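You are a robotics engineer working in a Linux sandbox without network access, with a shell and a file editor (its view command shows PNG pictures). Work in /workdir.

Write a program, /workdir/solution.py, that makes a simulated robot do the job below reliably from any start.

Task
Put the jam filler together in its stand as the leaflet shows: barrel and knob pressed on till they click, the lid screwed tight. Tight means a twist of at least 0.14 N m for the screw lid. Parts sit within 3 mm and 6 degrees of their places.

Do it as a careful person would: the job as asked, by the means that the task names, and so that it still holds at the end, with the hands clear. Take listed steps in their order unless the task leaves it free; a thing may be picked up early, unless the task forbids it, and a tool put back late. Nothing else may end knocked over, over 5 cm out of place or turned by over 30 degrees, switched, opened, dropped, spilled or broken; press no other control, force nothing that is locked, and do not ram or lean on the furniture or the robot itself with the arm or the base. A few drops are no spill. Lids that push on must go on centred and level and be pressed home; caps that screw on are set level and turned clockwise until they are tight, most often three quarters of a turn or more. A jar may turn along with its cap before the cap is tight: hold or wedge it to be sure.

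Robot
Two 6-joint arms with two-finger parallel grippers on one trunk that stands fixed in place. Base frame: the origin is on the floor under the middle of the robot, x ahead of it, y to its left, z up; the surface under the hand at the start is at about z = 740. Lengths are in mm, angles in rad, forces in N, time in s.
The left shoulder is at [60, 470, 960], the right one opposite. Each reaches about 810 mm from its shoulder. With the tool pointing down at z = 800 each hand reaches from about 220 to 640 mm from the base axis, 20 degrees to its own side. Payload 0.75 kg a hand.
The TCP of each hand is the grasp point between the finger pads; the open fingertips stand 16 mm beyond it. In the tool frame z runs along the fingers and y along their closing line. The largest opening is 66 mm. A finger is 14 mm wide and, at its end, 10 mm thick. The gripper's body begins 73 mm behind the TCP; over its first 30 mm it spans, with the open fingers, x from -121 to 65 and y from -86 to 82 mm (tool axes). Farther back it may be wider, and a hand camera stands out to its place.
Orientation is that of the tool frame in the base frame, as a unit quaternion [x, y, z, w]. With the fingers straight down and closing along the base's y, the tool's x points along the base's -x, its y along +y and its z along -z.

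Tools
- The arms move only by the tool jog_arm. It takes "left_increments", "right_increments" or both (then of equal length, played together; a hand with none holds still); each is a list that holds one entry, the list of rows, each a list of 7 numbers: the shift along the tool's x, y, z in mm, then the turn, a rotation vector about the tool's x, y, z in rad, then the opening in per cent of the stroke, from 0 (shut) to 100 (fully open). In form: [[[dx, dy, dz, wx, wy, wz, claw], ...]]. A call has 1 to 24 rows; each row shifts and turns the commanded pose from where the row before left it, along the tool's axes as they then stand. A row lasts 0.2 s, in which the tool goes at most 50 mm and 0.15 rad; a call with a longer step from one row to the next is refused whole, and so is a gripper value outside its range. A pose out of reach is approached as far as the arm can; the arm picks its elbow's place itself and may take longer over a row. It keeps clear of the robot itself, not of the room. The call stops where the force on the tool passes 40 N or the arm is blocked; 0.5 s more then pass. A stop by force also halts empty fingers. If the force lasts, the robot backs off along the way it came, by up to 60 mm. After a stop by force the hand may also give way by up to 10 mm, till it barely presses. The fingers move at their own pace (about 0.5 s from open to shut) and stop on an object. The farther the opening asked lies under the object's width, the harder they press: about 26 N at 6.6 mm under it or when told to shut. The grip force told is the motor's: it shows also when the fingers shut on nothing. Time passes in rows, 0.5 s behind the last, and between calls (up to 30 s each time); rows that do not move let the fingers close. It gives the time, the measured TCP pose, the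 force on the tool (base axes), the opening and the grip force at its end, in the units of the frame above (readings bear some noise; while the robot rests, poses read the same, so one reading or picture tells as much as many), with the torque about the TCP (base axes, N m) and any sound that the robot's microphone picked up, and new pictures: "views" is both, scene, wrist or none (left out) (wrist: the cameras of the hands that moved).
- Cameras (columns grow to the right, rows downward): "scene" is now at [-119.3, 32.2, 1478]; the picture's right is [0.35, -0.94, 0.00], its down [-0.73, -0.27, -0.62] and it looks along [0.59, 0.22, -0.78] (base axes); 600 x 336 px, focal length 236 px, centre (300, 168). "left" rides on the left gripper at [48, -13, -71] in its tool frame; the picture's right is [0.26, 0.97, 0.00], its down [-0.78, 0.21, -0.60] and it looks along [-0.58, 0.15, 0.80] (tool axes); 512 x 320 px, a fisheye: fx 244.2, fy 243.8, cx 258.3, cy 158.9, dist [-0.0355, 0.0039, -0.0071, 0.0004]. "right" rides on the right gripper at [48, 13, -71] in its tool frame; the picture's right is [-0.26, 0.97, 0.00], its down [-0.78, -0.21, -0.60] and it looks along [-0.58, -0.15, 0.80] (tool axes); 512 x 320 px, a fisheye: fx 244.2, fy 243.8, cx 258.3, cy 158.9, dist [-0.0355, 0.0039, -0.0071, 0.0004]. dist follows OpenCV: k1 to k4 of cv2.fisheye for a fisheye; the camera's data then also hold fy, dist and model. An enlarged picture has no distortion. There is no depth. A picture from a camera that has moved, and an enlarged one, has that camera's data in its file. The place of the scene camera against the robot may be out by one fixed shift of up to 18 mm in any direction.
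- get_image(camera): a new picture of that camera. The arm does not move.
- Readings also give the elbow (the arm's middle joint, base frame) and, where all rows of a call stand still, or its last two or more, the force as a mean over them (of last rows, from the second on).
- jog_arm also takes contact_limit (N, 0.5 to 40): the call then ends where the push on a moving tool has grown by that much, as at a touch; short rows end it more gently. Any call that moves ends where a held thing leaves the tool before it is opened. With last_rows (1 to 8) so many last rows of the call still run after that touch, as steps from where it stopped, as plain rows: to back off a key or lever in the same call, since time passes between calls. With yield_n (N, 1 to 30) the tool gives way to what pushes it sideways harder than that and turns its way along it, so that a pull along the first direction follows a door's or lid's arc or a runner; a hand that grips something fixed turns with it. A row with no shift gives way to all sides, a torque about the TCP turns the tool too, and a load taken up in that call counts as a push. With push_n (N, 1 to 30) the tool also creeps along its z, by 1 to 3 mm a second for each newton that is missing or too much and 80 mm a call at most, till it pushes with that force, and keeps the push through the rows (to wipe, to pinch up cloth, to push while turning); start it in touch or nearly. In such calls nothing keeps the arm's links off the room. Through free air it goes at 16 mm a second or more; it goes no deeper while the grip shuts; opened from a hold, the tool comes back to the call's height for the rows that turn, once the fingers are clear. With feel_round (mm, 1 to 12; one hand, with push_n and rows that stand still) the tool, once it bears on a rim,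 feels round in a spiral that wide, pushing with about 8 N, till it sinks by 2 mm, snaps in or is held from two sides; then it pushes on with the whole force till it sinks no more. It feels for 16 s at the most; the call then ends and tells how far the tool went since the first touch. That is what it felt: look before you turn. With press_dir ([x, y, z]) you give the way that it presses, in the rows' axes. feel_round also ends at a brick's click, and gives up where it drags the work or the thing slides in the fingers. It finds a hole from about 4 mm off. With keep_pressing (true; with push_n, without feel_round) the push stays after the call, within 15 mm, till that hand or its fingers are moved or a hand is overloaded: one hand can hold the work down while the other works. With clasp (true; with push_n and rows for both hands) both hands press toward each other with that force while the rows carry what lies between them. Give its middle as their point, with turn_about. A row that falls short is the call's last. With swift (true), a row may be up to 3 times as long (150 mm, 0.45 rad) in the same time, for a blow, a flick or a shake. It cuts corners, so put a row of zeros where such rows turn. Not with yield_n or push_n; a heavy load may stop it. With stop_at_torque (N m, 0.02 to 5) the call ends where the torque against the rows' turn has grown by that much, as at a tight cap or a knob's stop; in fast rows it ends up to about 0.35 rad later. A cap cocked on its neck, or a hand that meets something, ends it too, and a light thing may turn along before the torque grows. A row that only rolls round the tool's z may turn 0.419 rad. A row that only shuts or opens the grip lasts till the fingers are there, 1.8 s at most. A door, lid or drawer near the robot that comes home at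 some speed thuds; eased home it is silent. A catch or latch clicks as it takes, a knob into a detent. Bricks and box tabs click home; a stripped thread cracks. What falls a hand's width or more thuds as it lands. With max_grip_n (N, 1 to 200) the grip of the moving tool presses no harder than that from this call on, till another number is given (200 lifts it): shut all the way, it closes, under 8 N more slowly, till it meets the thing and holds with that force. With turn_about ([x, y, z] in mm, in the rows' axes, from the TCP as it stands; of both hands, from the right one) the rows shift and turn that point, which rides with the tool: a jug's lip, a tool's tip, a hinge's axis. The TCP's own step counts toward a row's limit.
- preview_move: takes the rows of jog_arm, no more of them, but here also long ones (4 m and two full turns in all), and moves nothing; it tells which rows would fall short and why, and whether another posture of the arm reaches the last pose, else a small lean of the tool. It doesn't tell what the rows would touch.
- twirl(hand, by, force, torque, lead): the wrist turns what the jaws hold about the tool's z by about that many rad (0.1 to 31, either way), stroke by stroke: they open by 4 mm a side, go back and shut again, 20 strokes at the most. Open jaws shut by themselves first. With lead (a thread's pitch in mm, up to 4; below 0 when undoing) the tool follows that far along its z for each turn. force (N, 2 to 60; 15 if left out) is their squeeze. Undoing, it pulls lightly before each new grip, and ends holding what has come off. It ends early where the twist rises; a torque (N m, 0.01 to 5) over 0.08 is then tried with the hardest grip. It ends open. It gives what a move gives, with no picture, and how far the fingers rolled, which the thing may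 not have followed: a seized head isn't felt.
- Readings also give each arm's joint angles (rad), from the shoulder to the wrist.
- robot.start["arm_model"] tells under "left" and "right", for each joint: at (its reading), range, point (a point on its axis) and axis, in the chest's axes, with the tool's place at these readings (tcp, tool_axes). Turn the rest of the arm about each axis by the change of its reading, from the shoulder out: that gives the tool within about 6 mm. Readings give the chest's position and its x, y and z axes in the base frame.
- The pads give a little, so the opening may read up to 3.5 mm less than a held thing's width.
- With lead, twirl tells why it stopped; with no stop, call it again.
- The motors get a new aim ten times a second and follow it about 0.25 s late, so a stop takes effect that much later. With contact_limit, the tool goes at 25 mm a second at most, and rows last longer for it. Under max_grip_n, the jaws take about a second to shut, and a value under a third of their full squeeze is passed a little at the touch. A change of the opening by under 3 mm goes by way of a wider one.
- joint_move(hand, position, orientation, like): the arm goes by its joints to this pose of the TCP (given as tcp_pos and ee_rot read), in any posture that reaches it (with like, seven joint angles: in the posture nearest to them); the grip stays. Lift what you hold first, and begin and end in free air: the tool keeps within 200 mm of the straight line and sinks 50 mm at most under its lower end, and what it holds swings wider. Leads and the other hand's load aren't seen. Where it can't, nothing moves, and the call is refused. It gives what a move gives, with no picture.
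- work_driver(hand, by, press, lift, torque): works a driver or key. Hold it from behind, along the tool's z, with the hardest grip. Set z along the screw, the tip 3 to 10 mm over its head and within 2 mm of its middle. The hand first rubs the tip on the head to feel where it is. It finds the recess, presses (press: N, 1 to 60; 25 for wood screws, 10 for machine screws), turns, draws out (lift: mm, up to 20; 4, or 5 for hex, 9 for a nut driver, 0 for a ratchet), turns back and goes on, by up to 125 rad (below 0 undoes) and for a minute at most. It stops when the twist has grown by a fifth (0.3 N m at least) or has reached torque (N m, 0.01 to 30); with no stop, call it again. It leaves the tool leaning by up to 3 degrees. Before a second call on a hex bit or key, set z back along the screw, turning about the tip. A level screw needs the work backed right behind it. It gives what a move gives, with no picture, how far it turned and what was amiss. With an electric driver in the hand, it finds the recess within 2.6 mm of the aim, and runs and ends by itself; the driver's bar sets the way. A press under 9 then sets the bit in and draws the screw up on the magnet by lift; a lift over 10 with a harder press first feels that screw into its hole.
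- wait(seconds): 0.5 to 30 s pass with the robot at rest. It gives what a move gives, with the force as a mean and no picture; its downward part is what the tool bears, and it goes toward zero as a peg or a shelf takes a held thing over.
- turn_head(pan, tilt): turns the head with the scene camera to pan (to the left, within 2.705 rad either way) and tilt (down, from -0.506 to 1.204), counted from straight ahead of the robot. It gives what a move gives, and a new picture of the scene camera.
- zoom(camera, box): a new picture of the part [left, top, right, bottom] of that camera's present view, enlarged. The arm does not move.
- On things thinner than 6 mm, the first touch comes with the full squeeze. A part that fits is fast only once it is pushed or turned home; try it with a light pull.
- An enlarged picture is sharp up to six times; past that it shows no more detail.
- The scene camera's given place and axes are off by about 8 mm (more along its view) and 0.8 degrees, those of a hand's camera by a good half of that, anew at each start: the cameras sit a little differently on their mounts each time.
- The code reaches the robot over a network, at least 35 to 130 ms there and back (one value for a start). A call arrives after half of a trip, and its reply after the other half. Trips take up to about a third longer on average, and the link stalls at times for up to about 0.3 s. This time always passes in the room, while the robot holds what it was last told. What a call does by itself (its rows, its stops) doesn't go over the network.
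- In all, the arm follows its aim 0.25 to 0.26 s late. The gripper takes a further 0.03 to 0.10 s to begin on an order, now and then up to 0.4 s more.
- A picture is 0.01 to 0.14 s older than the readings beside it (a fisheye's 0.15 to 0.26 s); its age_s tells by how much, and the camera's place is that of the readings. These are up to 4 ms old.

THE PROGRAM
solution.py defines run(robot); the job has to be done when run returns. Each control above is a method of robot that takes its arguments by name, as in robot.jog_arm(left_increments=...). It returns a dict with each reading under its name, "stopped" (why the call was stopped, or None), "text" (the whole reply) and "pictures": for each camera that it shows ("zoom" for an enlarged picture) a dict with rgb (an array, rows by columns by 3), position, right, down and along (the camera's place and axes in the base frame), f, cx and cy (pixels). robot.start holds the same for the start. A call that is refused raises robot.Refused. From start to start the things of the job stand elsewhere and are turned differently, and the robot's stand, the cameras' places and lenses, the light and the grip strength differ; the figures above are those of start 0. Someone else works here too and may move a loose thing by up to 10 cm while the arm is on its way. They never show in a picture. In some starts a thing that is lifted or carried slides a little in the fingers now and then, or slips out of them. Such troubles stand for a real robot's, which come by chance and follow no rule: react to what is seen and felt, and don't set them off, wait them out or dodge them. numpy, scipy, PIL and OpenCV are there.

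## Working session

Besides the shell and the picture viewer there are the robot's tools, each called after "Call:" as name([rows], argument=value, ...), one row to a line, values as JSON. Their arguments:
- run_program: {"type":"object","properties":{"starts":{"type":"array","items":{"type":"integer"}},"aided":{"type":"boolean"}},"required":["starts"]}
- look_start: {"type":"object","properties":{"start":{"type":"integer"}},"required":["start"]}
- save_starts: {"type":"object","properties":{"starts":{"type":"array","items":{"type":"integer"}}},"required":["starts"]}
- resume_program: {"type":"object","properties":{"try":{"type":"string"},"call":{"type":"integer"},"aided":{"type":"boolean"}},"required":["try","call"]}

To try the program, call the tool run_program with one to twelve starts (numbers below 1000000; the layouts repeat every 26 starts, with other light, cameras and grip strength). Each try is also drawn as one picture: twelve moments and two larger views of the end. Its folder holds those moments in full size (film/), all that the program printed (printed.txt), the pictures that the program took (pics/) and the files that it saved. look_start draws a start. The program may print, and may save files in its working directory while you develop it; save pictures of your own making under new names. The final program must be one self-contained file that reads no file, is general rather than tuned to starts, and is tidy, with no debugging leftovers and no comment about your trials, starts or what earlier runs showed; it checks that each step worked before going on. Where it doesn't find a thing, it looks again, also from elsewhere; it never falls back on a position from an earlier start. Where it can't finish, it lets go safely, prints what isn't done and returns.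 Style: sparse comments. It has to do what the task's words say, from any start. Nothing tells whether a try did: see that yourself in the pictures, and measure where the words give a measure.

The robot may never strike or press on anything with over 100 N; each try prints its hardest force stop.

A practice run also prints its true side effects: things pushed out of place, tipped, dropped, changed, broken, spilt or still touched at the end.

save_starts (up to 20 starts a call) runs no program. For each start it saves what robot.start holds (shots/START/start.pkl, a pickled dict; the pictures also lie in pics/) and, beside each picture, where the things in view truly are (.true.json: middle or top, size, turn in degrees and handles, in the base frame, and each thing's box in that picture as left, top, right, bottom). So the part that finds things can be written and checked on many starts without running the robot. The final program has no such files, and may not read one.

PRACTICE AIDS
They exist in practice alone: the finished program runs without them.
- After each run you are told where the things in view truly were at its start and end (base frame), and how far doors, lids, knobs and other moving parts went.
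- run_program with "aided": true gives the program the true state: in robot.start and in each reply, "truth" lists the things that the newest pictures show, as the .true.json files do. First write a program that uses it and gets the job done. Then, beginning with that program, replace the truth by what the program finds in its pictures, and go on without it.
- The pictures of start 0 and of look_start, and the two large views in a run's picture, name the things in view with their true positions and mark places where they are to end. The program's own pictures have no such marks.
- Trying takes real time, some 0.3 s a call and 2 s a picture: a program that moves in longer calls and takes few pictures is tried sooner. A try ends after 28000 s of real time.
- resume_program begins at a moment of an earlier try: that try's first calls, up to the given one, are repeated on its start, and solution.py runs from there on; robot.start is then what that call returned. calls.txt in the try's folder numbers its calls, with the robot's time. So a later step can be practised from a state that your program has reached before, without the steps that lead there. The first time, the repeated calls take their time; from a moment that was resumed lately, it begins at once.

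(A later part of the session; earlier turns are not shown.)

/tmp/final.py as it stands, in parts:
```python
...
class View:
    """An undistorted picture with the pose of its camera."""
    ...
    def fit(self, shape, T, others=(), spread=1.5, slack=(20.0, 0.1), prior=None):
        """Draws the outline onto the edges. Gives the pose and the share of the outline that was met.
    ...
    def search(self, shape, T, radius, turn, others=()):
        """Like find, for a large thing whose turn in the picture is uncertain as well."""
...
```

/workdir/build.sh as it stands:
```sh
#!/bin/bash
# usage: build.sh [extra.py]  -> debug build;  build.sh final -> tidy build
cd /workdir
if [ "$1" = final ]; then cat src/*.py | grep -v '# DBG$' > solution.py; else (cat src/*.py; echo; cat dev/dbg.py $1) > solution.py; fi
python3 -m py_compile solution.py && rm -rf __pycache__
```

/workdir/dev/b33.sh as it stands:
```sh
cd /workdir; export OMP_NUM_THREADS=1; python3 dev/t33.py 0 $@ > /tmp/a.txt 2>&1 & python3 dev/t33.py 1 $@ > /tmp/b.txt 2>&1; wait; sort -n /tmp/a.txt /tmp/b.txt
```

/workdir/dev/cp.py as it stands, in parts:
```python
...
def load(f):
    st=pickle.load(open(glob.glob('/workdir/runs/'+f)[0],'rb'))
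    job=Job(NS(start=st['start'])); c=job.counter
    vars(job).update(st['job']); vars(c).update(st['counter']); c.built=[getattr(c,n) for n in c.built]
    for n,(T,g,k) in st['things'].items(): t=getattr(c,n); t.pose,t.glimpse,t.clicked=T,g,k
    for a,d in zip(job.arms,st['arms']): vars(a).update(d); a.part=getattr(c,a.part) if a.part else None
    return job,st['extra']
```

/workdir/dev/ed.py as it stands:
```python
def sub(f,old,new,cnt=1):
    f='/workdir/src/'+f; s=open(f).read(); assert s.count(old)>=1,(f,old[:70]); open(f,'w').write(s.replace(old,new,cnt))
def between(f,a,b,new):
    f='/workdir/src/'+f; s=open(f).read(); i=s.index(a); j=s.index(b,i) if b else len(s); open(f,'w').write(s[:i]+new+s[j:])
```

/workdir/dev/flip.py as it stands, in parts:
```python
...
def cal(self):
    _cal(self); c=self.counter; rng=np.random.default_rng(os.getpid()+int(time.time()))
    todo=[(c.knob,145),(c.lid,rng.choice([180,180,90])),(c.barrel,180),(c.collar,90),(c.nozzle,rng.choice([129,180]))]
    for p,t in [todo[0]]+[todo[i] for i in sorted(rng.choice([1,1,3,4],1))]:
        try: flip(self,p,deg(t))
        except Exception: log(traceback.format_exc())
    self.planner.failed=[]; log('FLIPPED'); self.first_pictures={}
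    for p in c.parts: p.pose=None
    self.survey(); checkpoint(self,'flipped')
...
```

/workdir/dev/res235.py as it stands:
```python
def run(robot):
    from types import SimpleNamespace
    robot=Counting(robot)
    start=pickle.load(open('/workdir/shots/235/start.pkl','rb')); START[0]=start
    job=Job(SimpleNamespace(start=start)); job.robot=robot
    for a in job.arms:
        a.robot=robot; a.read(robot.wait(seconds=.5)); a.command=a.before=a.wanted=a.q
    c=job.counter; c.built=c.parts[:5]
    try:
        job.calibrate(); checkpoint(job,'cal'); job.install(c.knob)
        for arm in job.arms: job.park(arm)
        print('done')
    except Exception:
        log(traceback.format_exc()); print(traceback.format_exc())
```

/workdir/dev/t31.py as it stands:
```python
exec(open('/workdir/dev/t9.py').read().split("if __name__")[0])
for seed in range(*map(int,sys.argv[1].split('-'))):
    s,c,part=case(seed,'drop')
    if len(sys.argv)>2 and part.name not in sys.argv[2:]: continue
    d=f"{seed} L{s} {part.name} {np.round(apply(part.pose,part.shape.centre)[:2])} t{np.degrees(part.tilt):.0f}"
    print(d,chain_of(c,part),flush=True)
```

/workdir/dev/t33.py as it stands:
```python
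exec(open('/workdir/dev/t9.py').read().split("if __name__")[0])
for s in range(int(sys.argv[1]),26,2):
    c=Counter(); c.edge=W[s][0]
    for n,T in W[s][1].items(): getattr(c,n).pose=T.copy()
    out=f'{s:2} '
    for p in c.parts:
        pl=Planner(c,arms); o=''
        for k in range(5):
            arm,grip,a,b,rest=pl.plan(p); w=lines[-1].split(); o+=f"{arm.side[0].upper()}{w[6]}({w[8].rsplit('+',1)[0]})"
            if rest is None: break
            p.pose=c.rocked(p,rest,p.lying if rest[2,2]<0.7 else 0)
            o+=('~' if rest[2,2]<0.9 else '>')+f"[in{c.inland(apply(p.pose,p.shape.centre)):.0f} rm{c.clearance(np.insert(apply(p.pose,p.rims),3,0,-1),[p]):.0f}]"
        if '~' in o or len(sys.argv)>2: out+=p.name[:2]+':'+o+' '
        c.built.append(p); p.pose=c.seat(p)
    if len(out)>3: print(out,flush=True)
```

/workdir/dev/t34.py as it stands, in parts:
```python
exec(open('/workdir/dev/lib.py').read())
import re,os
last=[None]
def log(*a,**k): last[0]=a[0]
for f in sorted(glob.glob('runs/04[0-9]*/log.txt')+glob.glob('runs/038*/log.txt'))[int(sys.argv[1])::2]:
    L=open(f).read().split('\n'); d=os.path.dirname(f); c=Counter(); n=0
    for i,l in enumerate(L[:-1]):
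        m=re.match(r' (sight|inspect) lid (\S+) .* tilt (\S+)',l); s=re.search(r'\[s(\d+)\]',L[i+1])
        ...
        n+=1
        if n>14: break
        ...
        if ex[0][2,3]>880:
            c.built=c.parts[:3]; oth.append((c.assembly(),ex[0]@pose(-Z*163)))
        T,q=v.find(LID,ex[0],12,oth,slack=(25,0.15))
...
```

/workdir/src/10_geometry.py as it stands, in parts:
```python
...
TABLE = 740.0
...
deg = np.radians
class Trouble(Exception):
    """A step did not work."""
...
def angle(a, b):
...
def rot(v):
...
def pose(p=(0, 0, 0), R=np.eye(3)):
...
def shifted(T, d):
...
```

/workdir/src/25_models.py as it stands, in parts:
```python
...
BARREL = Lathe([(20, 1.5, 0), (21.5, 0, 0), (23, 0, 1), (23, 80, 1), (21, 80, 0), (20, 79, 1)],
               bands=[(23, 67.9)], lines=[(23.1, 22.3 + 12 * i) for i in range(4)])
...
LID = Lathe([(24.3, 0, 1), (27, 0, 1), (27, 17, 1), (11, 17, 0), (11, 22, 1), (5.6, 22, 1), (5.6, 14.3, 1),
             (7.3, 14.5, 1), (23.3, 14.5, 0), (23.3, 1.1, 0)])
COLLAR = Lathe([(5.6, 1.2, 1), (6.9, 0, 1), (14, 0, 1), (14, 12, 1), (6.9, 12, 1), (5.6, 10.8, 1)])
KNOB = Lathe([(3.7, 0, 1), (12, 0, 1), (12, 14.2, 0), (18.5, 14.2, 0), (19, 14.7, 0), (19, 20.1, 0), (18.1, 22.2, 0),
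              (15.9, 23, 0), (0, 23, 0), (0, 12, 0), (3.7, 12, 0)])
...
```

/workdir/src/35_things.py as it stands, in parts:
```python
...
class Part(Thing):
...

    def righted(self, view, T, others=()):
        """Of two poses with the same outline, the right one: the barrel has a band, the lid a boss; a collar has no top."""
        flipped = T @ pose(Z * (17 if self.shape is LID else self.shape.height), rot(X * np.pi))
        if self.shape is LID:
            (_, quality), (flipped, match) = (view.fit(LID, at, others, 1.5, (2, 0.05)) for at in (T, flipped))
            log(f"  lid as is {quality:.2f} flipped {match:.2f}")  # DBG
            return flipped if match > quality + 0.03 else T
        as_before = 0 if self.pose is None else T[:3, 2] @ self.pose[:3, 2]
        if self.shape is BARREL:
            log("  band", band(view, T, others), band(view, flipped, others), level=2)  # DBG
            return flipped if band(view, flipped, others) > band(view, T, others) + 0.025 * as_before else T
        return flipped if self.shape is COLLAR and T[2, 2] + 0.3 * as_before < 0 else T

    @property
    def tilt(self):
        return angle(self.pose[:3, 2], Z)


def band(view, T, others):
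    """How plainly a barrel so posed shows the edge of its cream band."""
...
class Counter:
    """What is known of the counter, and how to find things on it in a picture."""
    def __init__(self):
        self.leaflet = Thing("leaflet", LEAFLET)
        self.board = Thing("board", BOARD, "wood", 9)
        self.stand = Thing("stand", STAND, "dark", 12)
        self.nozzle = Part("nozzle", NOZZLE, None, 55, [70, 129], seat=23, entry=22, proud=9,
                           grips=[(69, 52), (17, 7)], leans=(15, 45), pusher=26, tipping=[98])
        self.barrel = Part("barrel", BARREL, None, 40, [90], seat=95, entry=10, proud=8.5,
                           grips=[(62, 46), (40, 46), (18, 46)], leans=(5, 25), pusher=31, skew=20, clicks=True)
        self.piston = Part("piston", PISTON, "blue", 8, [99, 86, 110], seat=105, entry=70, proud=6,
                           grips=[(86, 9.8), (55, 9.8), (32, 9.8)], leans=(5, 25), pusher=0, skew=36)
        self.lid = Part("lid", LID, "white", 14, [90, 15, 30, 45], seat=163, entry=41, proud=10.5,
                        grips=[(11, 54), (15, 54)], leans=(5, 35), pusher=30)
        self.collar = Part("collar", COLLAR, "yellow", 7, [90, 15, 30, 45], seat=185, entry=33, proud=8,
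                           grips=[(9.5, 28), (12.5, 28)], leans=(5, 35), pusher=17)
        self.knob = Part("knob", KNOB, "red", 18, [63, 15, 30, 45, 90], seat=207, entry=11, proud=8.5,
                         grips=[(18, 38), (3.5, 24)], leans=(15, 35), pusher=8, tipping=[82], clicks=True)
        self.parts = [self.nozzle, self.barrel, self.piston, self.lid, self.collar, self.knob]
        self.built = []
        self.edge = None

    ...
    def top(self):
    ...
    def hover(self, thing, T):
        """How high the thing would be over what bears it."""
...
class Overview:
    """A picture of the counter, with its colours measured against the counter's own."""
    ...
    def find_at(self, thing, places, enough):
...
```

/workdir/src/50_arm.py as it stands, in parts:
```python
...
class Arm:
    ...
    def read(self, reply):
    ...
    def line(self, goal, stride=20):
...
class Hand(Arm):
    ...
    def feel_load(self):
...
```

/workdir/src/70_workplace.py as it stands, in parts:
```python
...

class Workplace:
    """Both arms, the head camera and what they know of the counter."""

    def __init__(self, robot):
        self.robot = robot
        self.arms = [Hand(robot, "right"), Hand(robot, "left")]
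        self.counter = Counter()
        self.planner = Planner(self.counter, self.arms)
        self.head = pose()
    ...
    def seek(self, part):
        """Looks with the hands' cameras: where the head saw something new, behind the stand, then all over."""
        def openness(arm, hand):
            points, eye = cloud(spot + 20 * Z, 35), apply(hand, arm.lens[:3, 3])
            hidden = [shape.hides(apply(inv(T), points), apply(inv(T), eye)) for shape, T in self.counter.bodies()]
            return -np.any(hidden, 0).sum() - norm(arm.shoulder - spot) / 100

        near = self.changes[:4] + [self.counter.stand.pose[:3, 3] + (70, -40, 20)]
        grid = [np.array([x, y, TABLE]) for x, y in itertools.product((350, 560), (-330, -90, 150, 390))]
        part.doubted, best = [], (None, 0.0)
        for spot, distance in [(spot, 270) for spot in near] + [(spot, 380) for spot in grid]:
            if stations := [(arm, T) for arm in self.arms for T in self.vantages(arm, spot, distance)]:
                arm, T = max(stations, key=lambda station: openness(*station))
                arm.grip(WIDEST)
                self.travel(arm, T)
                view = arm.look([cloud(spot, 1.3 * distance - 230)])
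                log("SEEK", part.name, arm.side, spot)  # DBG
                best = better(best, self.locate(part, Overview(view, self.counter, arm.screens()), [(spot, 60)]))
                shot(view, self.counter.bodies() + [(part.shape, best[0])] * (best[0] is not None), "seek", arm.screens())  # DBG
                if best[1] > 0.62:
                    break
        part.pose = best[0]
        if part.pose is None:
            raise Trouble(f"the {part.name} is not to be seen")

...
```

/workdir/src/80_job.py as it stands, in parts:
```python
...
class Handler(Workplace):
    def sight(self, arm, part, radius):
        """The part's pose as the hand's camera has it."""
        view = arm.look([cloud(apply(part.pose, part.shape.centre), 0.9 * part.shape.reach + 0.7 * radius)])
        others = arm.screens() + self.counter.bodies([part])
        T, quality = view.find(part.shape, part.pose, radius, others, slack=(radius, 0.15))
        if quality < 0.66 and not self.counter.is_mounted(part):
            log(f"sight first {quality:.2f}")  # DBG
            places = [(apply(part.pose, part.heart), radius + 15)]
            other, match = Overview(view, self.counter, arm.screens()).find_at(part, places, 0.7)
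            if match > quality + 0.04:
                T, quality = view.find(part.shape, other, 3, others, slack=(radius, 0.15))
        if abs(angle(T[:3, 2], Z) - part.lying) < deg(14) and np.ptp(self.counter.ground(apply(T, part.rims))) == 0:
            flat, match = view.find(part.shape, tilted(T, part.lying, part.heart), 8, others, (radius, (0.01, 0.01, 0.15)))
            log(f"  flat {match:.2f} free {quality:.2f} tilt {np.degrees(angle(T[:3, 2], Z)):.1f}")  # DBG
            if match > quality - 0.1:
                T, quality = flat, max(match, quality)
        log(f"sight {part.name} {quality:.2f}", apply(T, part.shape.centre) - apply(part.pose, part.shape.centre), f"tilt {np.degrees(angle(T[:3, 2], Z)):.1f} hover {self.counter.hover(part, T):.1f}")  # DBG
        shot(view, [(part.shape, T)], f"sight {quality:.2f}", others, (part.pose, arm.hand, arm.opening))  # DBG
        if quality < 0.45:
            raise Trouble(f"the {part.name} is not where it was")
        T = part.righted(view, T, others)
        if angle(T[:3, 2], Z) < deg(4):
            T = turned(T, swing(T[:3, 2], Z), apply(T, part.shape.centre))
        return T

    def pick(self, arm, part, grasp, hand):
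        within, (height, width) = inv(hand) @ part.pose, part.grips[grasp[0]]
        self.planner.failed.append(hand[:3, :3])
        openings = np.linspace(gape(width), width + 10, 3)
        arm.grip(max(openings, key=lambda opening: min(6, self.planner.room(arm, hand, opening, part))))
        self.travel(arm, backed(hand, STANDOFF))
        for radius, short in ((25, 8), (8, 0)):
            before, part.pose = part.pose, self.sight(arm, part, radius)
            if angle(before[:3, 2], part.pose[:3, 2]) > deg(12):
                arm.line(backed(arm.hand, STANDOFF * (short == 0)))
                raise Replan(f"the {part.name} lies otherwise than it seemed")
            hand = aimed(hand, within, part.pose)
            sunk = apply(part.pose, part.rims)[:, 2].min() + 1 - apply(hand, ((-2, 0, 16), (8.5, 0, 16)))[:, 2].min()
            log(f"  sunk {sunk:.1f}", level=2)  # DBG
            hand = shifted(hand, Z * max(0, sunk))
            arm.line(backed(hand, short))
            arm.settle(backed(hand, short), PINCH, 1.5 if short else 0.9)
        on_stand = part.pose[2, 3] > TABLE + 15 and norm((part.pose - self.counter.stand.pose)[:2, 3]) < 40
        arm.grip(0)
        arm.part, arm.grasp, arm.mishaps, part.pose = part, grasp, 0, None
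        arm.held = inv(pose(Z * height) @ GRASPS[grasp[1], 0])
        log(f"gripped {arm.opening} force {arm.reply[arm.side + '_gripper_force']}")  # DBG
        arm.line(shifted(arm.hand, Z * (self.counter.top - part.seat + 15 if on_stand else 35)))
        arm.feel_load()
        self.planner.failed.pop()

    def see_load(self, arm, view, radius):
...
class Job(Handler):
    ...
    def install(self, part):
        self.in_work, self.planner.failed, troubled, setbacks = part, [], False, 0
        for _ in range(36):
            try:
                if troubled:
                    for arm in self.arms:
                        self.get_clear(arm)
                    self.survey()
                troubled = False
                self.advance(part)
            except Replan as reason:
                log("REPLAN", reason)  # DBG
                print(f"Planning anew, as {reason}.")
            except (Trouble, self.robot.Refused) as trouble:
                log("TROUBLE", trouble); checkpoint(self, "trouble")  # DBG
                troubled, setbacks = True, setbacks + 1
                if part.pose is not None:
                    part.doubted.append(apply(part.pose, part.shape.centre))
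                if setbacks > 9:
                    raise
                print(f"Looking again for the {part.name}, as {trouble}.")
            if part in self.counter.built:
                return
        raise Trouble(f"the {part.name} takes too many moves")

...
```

```bash
cd /workdir && python3 - <<'EOF'
exec(open('dev/ed.py').read())
between('35_things.py','    def righted(self','    @property\n    def tilt','''    def righted(self, view, T, others=()):
        """Of two poses with much the same outline, the right one. The barrel is told by its band; a collar has no top."""
        flipped = T @ pose(Z * {LID: 17, KNOB: 35}.get(self.shape, self.shape.height), rot(X * np.pi))
        as_before = 0 if self.pose is None else T[:3, 2] @ self.pose[:3, 2]
        if self.shape in (LID, KNOB):
            (_, quality), (flipped, match) = (view.fit(self.shape, at, others, 1.5, (3, 0.1)) for at in (T, flipped))
            log(f"  {self.name} as is {quality:.2f} flipped {match:.2f}")  # DBG
            return flipped if match > quality + 0.03 else T
        if self.shape is BARREL:
            log("  band", band(view, T, others), band(view, flipped, others), level=2)  # DBG
            return flipped if band(view, flipped, others) > band(view, T, others) + 0.025 * as_before else T
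        return flipped if self.shape is COLLAR and T[2, 2] + 0.3 * as_before < 0 else T

''')
sub('35_things.py','(3.5, 24)','(2, 24)')
sub('80_job.py','''        arm.line(shifted(arm.hand, Z * (self.counter.top - part.seat + 15 if on_stand else 35)))
''','''        arm.feel_load()
        arm.line(shifted(arm.hand, Z * (self.counter.top - part.seat + 15 if on_stand else 35)))
''')
s=open('dev/t34.py').read().replace('lid (','knob (').replace('LID','KNOB').replace('c.lid','c.knob').replace('c.parts[:3]','c.parts[:5]').replace('163','207')
open('dev/t37.py','w').write(s)
EOF
export OMP_NUM_THREADS=1; (python3 dev/t37.py 0 > /tmp/a.txt 2>&1 & python3 dev/t37.py 1 > /tmp/b.txt 2>&1; wait); sort -g /tmp/a.txt /tmp/b.txt > /tmp/c.txt; wc -l /tmp/c.txt; tail -32 /tmp/c.txt; cat dev/t22.py
```

```text
316 /tmp/c.txt
-0.39 049_start226 13 sight 0.82 0.43 tilt 60 z 745
-0.38 038_start148 78 sight 0.87 0.49 tilt 57 z 744
-0.38 048_start221 15 sight 0.70 0.32 tilt 0 z 738
-0.38 049_start226 101 sight 0.74 0.36 tilt 59 z 746
-0.37 049_start227 12 sight 0.68 0.31 tilt 1 z 739
-0.36 038_start144 93 sight 0.68 0.32 tilt 1 z 747
-0.36 038_start144 99 inspect 0.70 0.34 tilt 1 z 947
-0.36 038_start148 79 sight 0.78 0.42 tilt 56 z 744
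-0.36 043_start209 87 inspect 0.72 0.36 tilt 1 z 946
-0.36 049_start224 15 sight 0.73 0.37 tilt 1 z 738
-0.35 043_start190 92 inspect 0.74 0.39 tilt 1 z 946
-0.32 041_start164 100 inspect 0.72 0.40 tilt 2 z 946
-0.32 041_start174 78 sight 0.68 0.36 tilt 57 z 744
-0.30 049_start224 96 sight 0.77 0.47 tilt 60 z 750
-0.24 049_start227 107 sight 0.54 0.30 tilt 34 z 734
-0.24 049_start229 17 sight 0.69 0.45 tilt 65 z 750
-0.18 049_start227 19 sight 0.62 0.44 tilt 178 z 764
-0.17 049_start227 18 sight 0.77 0.60 tilt 179 z 764
-0.13 049_start229 18 sight 0.67 0.54 tilt 65 z 750
-0.10 049_start227 103 sight 0.93 0.83 tilt 1 z 729
0.02 049_start227 102 sight 0.71 0.73 tilt 1 z 727
0.03 049_start227 104 sight 0.69 0.72 tilt 1 z 729
0.05 049_start224 90 sight 0.80 0.85 tilt 179 z 763
0.09 049_start224 91 sight 0.85 0.94 tilt 179 z 763
0.09 049_start226 98 sight 0.89 0.98 tilt 180 z 764
0.09 049_start227 108 sight 0.85 0.94 tilt 179 z 764
0.09 049_start228 86 sight 0.74 0.83 tilt 0 z 727
0.09 049_start228 89 sight 0.86 0.95 tilt 179 z 763
0.10 049_start226 97 sight 0.87 0.97 tilt 179 z 763
0.11 049_start228 88 sight 0.81 0.92 tilt 179 z 762
0.14 049_start227 109 sight 0.81 0.95 tilt 179 z 764
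0.17 049_start228 87 sight 0.50 0.67 tilt 4 z 727
# re-survey benchmark: t22.py k n [parts]
exec(open('/workdir/dev/cp.py').read())
def log(*a,**k): pass
if os.path.exists('/tmp/variant.py'): exec(open('/tmp/variant.py').read())
C=pickle.load(open('/workdir/dev/cases.pkl','rb'))
R=rot(bearing(deg(-162+90))*deg(128)); C.append(('040_start158',64,15,'nozzle',pose(np.array([630,365,771.])-R@(55*Z),R),128))
C=[c for c in C if len(sys.argv)<4 or c[3] in sys.argv[3:]][int(sys.argv[1])::int(sys.argv[2])]
for d,cp,n,name,TT,tilt in C:
    job,ex=load(f'{d}/cp{cp:03d}_tr*'); c=job.counter; part=getattr(c,name); part.pose=None; part.doubted=[]
    p,cam,_,_=pickle.load(open(f'/workdir/runs/{d}/s{n:03d}.pkl','rb')); v=View(p,cam); f=pickle.load(open(f'/workdir/runs/{d}/s001.pkl','rb'))[0]
    o=Overview(v,c,before=View(f,job.head@camera_pose(f))); c.leaflet.pose=o.find_leaflet(); t0=time.time()
    T,q=o.find(part,o.changed_places()); dt=time.time()-t0
    if T is None: print(d,cp,name,round(tilt),'NONE !!'); continue
    T=c.grounded(part,T,v.eye); e=norm((apply(T,part.shape.centre)-apply(TT,part.shape.centre))[:2]); a=np.degrees(angle(T[:3,2],TT[:3,2]))
    if name in('barrel','collar'): a=min(a,180-a)
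    print(d,cp,name,round(tilt),f'q{q:.2f} e{e:.0f} a{a:.0f} {dt:.0f}s','!!'*bool(e>14 or a>20 or q<=0.5),flush=True)
```

```bash
cd /workdir && python3 - <<'EOF'
exec(open('dev/ed.py').read())
between('35_things.py','    def righted(self','    @property\n    def tilt','''    def righted(self, view, T, others=()):
        """Of two poses with the same outline, the right one: the barrel has a band, the lid a boss, a collar no top."""
        flipped = T @ pose(Z * (17 if self.shape is LID else self.shape.height), rot(X * np.pi))
        as_before = 0 if self.pose is None else T[:3, 2] @ self.pose[:3, 2]
        if self.shape is LID:
            (_, quality), (flipped, match) = (view.fit(LID, at, others, slack=(2, 0.05)) for at in (T, flipped))
            log(f"  lid as is {quality:.2f} flipped {match:.2f}")  # DBG
            return flipped if match > quality + 0.03 else T
        if self.shape is BARREL:
            log("  band", band(view, T, others), band(view, flipped, others), level=2)  # DBG
            return flipped if band(view, flipped, others) > band(view, T, others) + 0.025 * as_before else T
        return flipped if self.shape is COLLAR and T[2, 2] + 0.3 * as_before < 0 else T

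''')
sub('80_job.py','''        T = part.righted(view, T, others)
        if angle(T[:3, 2], Z) < deg(4):''','''        T = part.righted(view, T, others)
        # A knob on its head can pass for an upright one that is sunk in the counter.
        if part.shape is KNOB and T[2, 2] > 0.95 and self.counter.hover(part, T) < -6:
            flipped, match = view.fit(KNOB, T @ pose(35 * Z, rot(X * np.pi)), others, slack=(3, 0.1))
            log(f"  knob flipped {match:.2f}")  # DBG
            T = flipped if match > quality - 0.15 else T
        if angle(T[:3, 2], Z) < deg(4):''')
EOF
cat > dev/t38.py <<'EOF'
# head pictures: does the lid's flip test turn right poses over?
exec(open('/workdir/dev/lib.py').read())
import re,os
last=[None]
def log(*a,**k): last[0]=a[0]
for f in sorted(glob.glob('runs/04[1389]*/log.txt'))[int(sys.argv[1])::2]:
    L=open(f).read().split('\n'); d=os.path.dirname(f); c=Counter(); n=0; cur=None
    for i,l in enumerate(L):
        m=re.match(r' survey lid (\S+) \(array\(\[(.*?)\]\), (\d+)',l)
        if m: cur=m
        s=re.search(r'\[s(\d+)\]',l)
        if s and cur and (n==0 or int(cur[3])>10) and float(cur[1])>0.56 and n<4:
            n+=1
            pic,cam,ex,text=pickle.load(open(f'{d}/s{int(s[1]):03d}.pkl','rb')); v=View(pic,cam); p=np.array(eval(cur[2])); c.edge=(0,200)
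            c.board.pose=pose((p[0],p[1],TABLE)) if p[2]-(751 if int(cur[3])<10 or int(cur[3])>170 else 767)>5 else None
            T,q=Overview(v,c).find_at(c.lid,[(p,8)],0.75)
            R=c.lid.righted(v,T); w=last[0].split()
            print(f'{float(w[5])-float(w[3]):.2f}',d[5:],s[1],w[3],w[5],f'tilt {np.degrees(angle(T[:3,2],Z)):.0f} was {cur[3]}',flush=True)
        if s: cur=None
EOF
export OMP_NUM_THREADS=1; (python3 dev/t38.py 0 > /tmp/a.txt 2>&1 & python3 dev/t38.py 1 > /tmp/b.txt 2>&1; wait); sort -g /tmp/a.txt /tmp/b.txt > /tmp/c.txt; wc -l /tmp/c.txt; tail -24 /tmp/c.txt; bash dev/b33.sh | tee /tmp/new33.txt
```

```text
55 /tmp/c.txt
-0.33 048_start222 1 0.78 0.45 tilt 1 was 1
-0.32 048_start218 1 0.80 0.48 tilt 0 was 0
-0.29 041_start170 1 0.75 0.46 tilt 0 was 0
-0.29 049_start226 1 0.71 0.42 tilt 1 was 1
-0.28 041_start174 1 0.72 0.44 tilt 1 was 1
-0.23 049_start225 22 0.65 0.42 tilt 93 was 93
-0.23 049_start225 27 0.65 0.42 tilt 93 was 93
-0.23 049_start225 38 0.65 0.42 tilt 93 was 93
-0.20 048_start223 77 0.59 0.39 tilt 49 was 51
-0.16 049_start229 25 0.64 0.48 tilt 88 was 87
-0.16 049_start229 28 0.64 0.48 tilt 87 was 87
-0.16 049_start229 30 0.64 0.48 tilt 87 was 87
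-0.14 048_start221 62 0.61 0.47 tilt 50 was 50
-0.14 049_start227 60 0.58 0.44 tilt 44 was 44
-0.14 049_start228 24 0.67 0.53 tilt 92 was 92
-0.12 048_start223 76 0.61 0.49 tilt 97 was 97
-0.08 048_start218 35 0.72 0.64 tilt 180 was 179
-0.06 048_start222 35 0.70 0.64 tilt 179 was 180
-0.06 048_start223 80 0.63 0.57 tilt 94 was 94
-0.05 048_start222 36 0.69 0.64 tilt 179 was 180
-0.05 048_start222 48 0.69 0.64 tilt 179 was 180
0.00 043_start204 66 0.54 0.54 tilt 45 was 43
0.06 049_start227 27 0.70 0.76 tilt 1 was 106
0.06 049_start227 29 0.70 0.76 tilt 1 was 106
 0 ba:L-90(0.0+0.1)~[in151 rm66]L60(1.5+2.0)>[in79 rm41]R10(0.1+0.1) 
 4 no:L50(1.9+2.6)~[in153 rm21]R40(3.2+3.7) pi:L-100(1.3+1.4)~[in167 rm54]L70(1.8+2.7)>[in129 rm28]R20(0.2+1.7) 
 5 no:L-40(2.0+0.5)~[in147 rm90]R40(4.1+3.7) 
 7 ba:L110(1.6+1.2)~[in178 rm55]L60(1.9+2.0)>[in203 rm53]R20(0.6+0.2) 
 8 no:L-30(1.5+1.1)~[in187 rm73]R40(2.2+3.8) pi:L120(4.6+0.6)~[in176 rm57]R70(2.2+2.5)>[in115 rm60]R10(0.0+1.6) 
 9 no:L-30(1.7+1.8)~[in265 rm59]R40(2.6+3.7) 
12 no:L70(2.2+2.1)~[in113 rm56]R40(1.5+3.8) ba:L120(2.0+1.1)~[in125 rm62]R70(1.1+2.4)>[in113 rm98]R10(0.0+0.1) 
13 no:L40(1.6+5.7)~[in267 rm61]R40(1.7+3.8) 
16 no:L50(1.2+2.4)~[in145 rm30]R40(1.6+3.7) 
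17 no:L-30(1.3+1.7)~[in187 rm58]R40(2.0+3.8) 
18 no:L-30(1.6+2.4)~[in190 rm57]R40(2.0+3.7) 
20 no:L-30(1.7+1.3)~[in175 rm74]R40(1.7+3.8) 
21 no:L-30(1.6+1.0)~[in144 rm58]R40(2.0+3.8) 
24 no:L70(2.2+1.1)~[in148 rm51]R40(3.5+3.8) 
25 no:L-30(1.6+1.5)~[in157 rm41]R40(2.0+3.7) 
```

```bash
cd /workdir && python3 - <<'EOF'
exec(open('dev/ed.py').read())
sub('70_workplace.py','''class Workplace:''','''class Missing(Trouble):
    """A part was looked for everywhere in vain."""


class Workplace:''')
sub('70_workplace.py','raise Trouble(f"the {part.name} is not to be seen")','raise Missing(f"the {part.name} is not to be seen")')
sub('80_job.py','troubled, setbacks = True, setbacks + 1','troubled, setbacks = True, setbacks + (3 if isinstance(trouble, Missing) else 1)')
EOF
sed -i 's/range(int(sys.argv\[1\]),26,2)/(range(int(sys.argv[1]),26,2) if int(sys.argv[1])<2 else [int(sys.argv[1])])/' dev/t33.py; export OMP_NUM_THREADS=1; python3 dev/t33.py 22 all; python3 dev/t31.py 0-60 knob | grep t180; ./build.sh; diff -r bak/src_045 src | grep -c '^[<>]'
```

```text
22 no:R30(0.8+3.1) ba:L70(5.2+6.4)>[in104 rm70]R10(0.0+0.1) pi:L70(1.7+2.5)>[in93 rm64]R20(0.1+1.7) li:L20(0.5+0.2)>[in93 rm56]R20(0.2+2.0) co:L20(0.6+0.3)>[in105 rm58]R20(0.3+1.9) kn:R30(1.0+0.3) 
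2 L2 knob [556. 175.] t180 L1:140(4.2+23.2)~R0:30(4.6+0.3)
18 L18 knob [306. 173.] t180 R1:-120(6.5+3.8)~L0:40(1.3+1.0)>R0:20(0.2+0.2)
20 L20 knob [402. -55.] t180 L1:-120(6.0+3.7)~R0:30(1.9+0.3)
26 L0 knob [424. 105.] t180 L1:-120(3.2+4.7)~R0:60(1.4+4.3)>R0:30(0.9+0.3)
29 L3 knob [477.  85.] t180 L1:-120(5.4+4.5)~R0:30(4.9+0.3)
32 L6 knob [289.  67.] t180 R1:-120(5.7+4.6)~L0:50(1.8+1.4)>R0:30(1.1+0.3)
33 L7 knob [573.  82.] t180 L1:-120(6.3+5.2)~L0:50(2.0+1.8)>R0:20(0.4+0.2)
55 L3 knob [541.  14.] t180 L1:-120(6.1+4.5)~R0:30(4.9+0.3)
56
```

```bash
cd /workdir && export OMP_NUM_THREADS=1; for h in 2.5 3; do sed -i -E "s/\(18, 38\), \([0-9.]+, 24\)/(18, 38), ($h, 24)/" src/35_things.py; echo $h; python3 dev/t31.py 0-34 knob | grep t180; done
```

```text
2.5
2 L2 knob [556. 175.] t180 L1:140(4.3+6.0)~R0:30(4.6+0.3)
18 L18 knob [306. 173.] t180 R1:-120(6.7+3.8)~L0:40(1.3+1.0)>R0:20(0.2+0.2)
20 L20 knob [402. -55.] t180 L1:-120(6.1+3.7)~R0:30(1.9+0.3)
26 L0 knob [424. 105.] t180 L1:-120(3.3+4.7)~R0:60(1.4+4.3)>R0:30(0.9+0.3)
29 L3 knob [477.  85.] t180 L1:-120(5.6+4.5)~R0:30(4.9+0.3)
32 L6 knob [289.  67.] t180 R1:-120(5.8+4.6)~L0:50(1.8+1.4)>R0:30(1.1+0.3)
33 L7 knob [573.  82.] t180 L1:-120(6.4+5.1)~L0:50(2.0+1.8)>R0:20(0.4+0.2)
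3
2 L2 knob [556. 175.] t180 L1:140(4.4+5.9)~R0:30(4.6+0.3)
18 L18 knob [306. 173.] t180 R1:140(5.3+5.5)~L0:40(1.3+1.0)>R0:20(0.2+0.2)
20 L20 knob [402. -55.] t180 L1:140(4.6+5.4)~R0:30(1.9+0.3)
26 L0 knob [424. 105.] t180 L1:-120(3.4+4.6)~R0:60(1.4+4.3)>R0:30(0.9+0.3)
29 L3 knob [477.  85.] t180 L1:140(4.1+6.3)~R0:30(4.9+0.3)
32 L6 knob [289.  67.] t180 L1:140(4.5+5.5)~L0:60(1.2+3.9)>R0:30(1.1+0.3)
33 L7 knob [573.  82.] t180 L1:140(5.1+5.7)~L0:50(3.7+1.8)>R0:20(0.4+0.2)
```

```bash
cd /workdir && grep -n '(3, 24)' src/35_things.py; sed -i 's/rng.choice(\[1,1,3,4\],1)/rng.choice([1,1,1,3],1)/' dev/flip.py; ./build.sh dev/flip.py; rm -rf bak/src_051; cp -r src bak/src_051
```

```text
107:                         grips=[(18, 38), (3, 24)], leans=(15, 35), pusher=8, tipping=[82], clicks=True)
```

Call:
run_program(starts=[231,232,233,234,238,239])

```text
start 231: the program ran to its end; ended at 1117 s after 915 calls; force stops 0; side effects: none; picture: runs/051_start231/film.png
truly, at the start (base frame, mm): filler stand middle [375.0, -180.0, 782.0], turned -81.0 degrees; long nozzle middle [554.0, -24.0, 781.0], turned 4.0 degrees; piston middle [597.0, 175.0, 796.0], turned -141.0 degrees; stop collar middle [293.0, 330.0, 746.0], turned -174.0 degrees; barrel middle [465.0, 119.0, 789.0], turned -155.0 degrees; screw lid middle [389.0, 312.0, 760.0], turned 126.0 degrees; knob middle [476.0, 197.0, 760.0], turned -3.0 degrees; drying board middle [440.0, 200.0, 777.0], turned -90.0 degrees; filler leaflet middle [768.0, 87.0, 873.0], turned -91.0 degrees
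truly, at the end (base frame, mm): filler stand middle [375.0, -180.0, 782.0], turned -81.0 degrees; long nozzle middle [362.0, -183.0, 804.0], turned 70.0 degrees; piston middle [362.0, -183.0, 902.0], turned -120.0 degrees; stop collar middle [362.0, -183.0, 931.0], turned 34.0 degrees; barrel middle [362.0, -183.0, 875.0], turned 149.0 degrees; screw lid middle [362.0, -183.0, 914.0], turned -102.0 degrees; knob middle [362.0, -183.0, 959.0], turned -117.0 degrees
The barrel clicked home.
The lid is tight at 0.29 N m.
Looking again for the collar, as the collar is not where it was.
Planning anew, as the knob lies otherwise than it seemed.
Looking again for the knob, as the knob is not properly between the fingers.
Planning anew, as the knob lies otherwise than it seemed.
Looking again for the knob, as the knob is not properly between the fingers.
Planning anew, as the knob lies otherwise than it seemed.
Planning anew, as the knob lies otherwise than it seemed.
Planning anew, as the knob lies otherwise than it seemed.
The knob clicked home.
The jam filler is put together.

start 232: the program ran to its end; ended at 970 s after 797 calls; force stops 0; side effects: none; picture: runs/051_start232/film.png
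truly, at the start (base frame, mm): filler stand middle [431.0, -155.0, 782.0], turned 130.0 degrees; long nozzle middle [390.0, 315.0, 790.0], turned 44.0 degrees; piston middle [312.0, 93.0, 796.0], turned -112.0 degrees; stop collar middle [488.0, 362.0, 746.0], turned -156.0 degrees; barrel middle [434.0, 205.0, 789.0], turned -152.0 degrees; screw lid middle [389.0, 107.0, 760.0], turned -132.0 degrees; knob middle [494.0, -2.0, 751.0], turned -25.0 degrees; drying board middle [440.0, 200.0, 777.0], turned -90.0 degrees
truly, at the end (base frame, mm): filler stand middle [431.0, -155.0, 782.0], turned 130.0 degrees; long nozzle middle [440.0, -147.0, 804.0], turned -120.0 degrees; piston middle [439.0, -147.0, 901.0], turned -148.0 degrees; stop collar middle [439.0, -147.0, 931.0], turned 128.0 degrees; barrel middle [440.0, -147.0, 875.0], turned 134.0 degrees; screw lid middle [440.0, -147.0, 914.0], turned -138.0 degrees; knob middle [439.0, -147.0, 959.0], turned 33.0 degrees
The barrel clicked home.
The lid is tight at 0.27 N m.
The knob clicked home.
The jam filler is put together.

start 233: the program ran to its end; ended at 1188 s after 950 calls; force stops 0; side effects: none; picture: runs/051_start233/film.png
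truly, at the start (base frame, mm): filler stand middle [527.0, -148.0, 782.0], turned 103.0 degrees; long nozzle middle [564.0, 134.0, 790.0], turned 108.0 degrees; piston middle [356.0, 315.0, 796.0], turned 123.0 degrees; stop collar middle [464.0, 254.0, 755.0], turned -107.0 degrees; barrel middle [530.0, 334.0, 780.0], turned -63.0 degrees; screw lid middle [377.0, 169.0, 756.0], turned -79.0 degrees; knob middle [488.0, 52.0, 760.0], turned 110.0 degrees; drying board middle [490.0, 150.0, 777.0], turned -90.0 degrees
truly, at the end (base frame, mm): filler stand middle [527.0, -148.0, 782.0], turned 103.0 degrees; long nozzle middle [539.0, -146.0, 804.0], turned 112.0 degrees; piston middle [539.0, -145.0, 901.0], turned 92.0 degrees; stop collar middle [539.0, -145.0, 931.0], turned 167.0 degrees; barrel middle [539.0, -145.0, 875.0], turned -137.0 degrees; screw lid middle [539.0, -145.0, 914.0], turned 136.0 degrees; knob middle [539.0, -145.0, 959.0], turned 108.0 degrees
Looking again for the nozzle, as the nozzle is not properly between the fingers.
Looking again for the nozzle, as the right arm was stopped (stopped in row 1 (right hand): the held thing left the tool; the commanded pose is now the measured one).
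The lid is tight at 0.24 N m.
Planning anew, as the knob lies otherwise than it seemed.
The knob clicked home.
The jam filler is put together.

start 234: the program ran to its end; ended at 986 s after 774 calls; force stops 0; side effects: none; picture: runs/051_start234/film.png
truly, at the start (base frame, mm): filler stand middle [434.0, -158.0, 782.0], turned -121.0 degrees; long nozzle middle [534.0, 315.0, 781.0], turned 104.0 degrees; piston middle [477.0, -25.0, 796.0], turned 44.0 degrees; stop collar middle [600.0, 58.0, 751.0], turned -106.0 degrees; barrel middle [338.0, 176.0, 763.0], turned 79.0 degrees; screw lid middle [389.0, 319.0, 751.0], turned 1.0 degrees; knob middle [352.0, 69.0, 751.0], turned 69.0 degrees; drying board middle [501.0, 160.0, 777.0], turned -93.0 degrees
truly, at the end (base frame, mm): filler stand middle [434.0, -158.0, 782.0], turned -121.0 degrees; long nozzle middle [423.0, -152.0, 804.0], turned 122.0 degrees; piston middle [423.0, -152.0, 901.0], turned 36.0 degrees; stop collar middle [423.0, -152.0, 931.0], turned 135.0 degrees; barrel middle [423.0, -152.0, 875.0], turned -147.0 degrees; screw lid middle [423.0, -152.0, 914.0], turned -65.0 degrees; knob middle [423.0, -152.0, 959.0], turned -176.0 degrees
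The barrel clicked home.
The lid is tight at 0.38 N m.
The knob clicked home.
The jam filler is put together.

start 238: the program ran to its end; ended at 1218 s after 969 calls; force stops 0; side effects: none; picture: runs/051_start238/film.png
truly, at the start (base frame, mm): filler stand middle [491.0, -142.0, 782.0], turned -17.0 degrees; long nozzle middle [658.0, 75.0, 781.0], turned -42.0 degrees; piston middle [346.0, 312.0, 744.0], turned 118.0 degrees; stop collar middle [557.0, 357.0, 746.0], turned 151.0 degrees; barrel middle [408.0, 130.0, 780.0], turned -111.0 degrees; screw lid middle [524.0, 47.0, 756.0], turned -93.0 degrees; knob middle [436.0, 45.0, 751.0], turned 90.0 degrees; drying board middle [540.0, 200.0, 777.0], turned -90.0 degrees
truly, at the end (base frame, mm): filler stand middle [491.0, -142.0, 782.0], turned -17.0 degrees; long nozzle middle [486.0, -154.0, 804.0], turned 15.0 degrees; piston middle [486.0, -154.0, 902.0], turned -163.0 degrees; stop collar middle [485.0, -154.0, 931.0], turned 148.0 degrees; barrel middle [486.0, -154.0, 875.0], turned 152.0 degrees; screw lid middle [486.0, -154.0, 914.0], turned 9.0 degrees; knob middle [486.0, -154.0, 959.0], turned 64.0 degrees
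Planning anew, as the nozzle lies otherwise than it seemed.
The barrel clicked home.
Looking again for the piston, as the piston is not properly between the fingers.
The lid is tight at 0.25 N m.
Looking again for the knob, as the knob is not properly between the fingers.
Planning anew, as the knob lies otherwise than it seemed.
The knob clicked home.
The jam filler is put together.

start 239: the program ran to its end; ended at 949 s after 786 calls; force stops 0; side effects: none; picture: runs/051_start239/film.png
truly, at the start (base frame, mm): filler stand middle [522.0, -222.0, 782.0], turned -113.0 degrees; long nozzle middle [496.0, 152.0, 790.0], turned 34.0 degrees; piston middle [593.0, 177.0, 796.0], turned 144.0 degrees; stop collar middle [538.0, 2.0, 746.0], turned -146.0 degrees; barrel middle [436.0, 385.0, 780.0], turned -16.0 degrees; screw lid middle [312.0, 216.0, 751.0], turned 32.0 degrees; knob middle [375.0, 129.0, 760.0], turned 140.0 degrees; drying board middle [440.0, 200.0, 777.0], turned -90.0 degrees; filler leaflet middle [745.0, 35.0, 873.0], turned -92.0 degrees
truly, at the end (base frame, mm): filler stand middle [522.0, -222.0, 782.0], turned -113.0 degrees; long nozzle middle [510.0, -217.0, 804.0], turned 69.0 degrees; piston middle [510.0, -217.0, 901.0], turned 88.0 degrees; stop collar middle [510.0, -217.0, 931.0], turned -173.0 degrees; barrel middle [510.0, -217.0, 875.0], turned -93.0 degrees; screw lid middle [510.0, -217.0, 914.0], turned -79.0 degrees; knob middle [510.0, -217.0, 959.0], turned -42.0 degrees
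The barrel clicked home.
The lid is tight at 0.25 N m.
The knob clicked home.
The jam filler is put together.
```

```bash
cd /workdir && ls && ls runs | tail -20 && wc -l src/* && cat build.sh
```

```text
bak
build.sh
dev
pics
runs
shots
solution.py
src
start0
tools
047_start235
048_start218
048_start219
048_start220
048_start221
048_start222
048_start223
049_start224
049_start225
049_start226
049_start227
049_start228
049_start229
050_start225
051_start231
051_start232
051_start233
051_start234
051_start238
051_start239
   110 src/10_geometry.py
   176 src/20_shapes.py
    47 src/25_models.py
   193 src/30_view.py
   354 src/35_things.py
    47 src/40_kinematics.py
   244 src/50_arm.py
   212 src/60_planner.py
   216 src/70_workplace.py
   393 src/80_job.py
  1992 total
#!/bin/bash
# usage: build.sh [extra.py]  -> debug build;  build.sh final -> tidy build
cd /workdir
if [ "$1" = final ]; then cat src/*.py | grep -v '# DBG$' > solution.py; else (cat src/*.py; echo; cat dev/dbg.py $1) > solution.py; fi
python3 -m py_compile solution.py && rm -rf __pycache__
```

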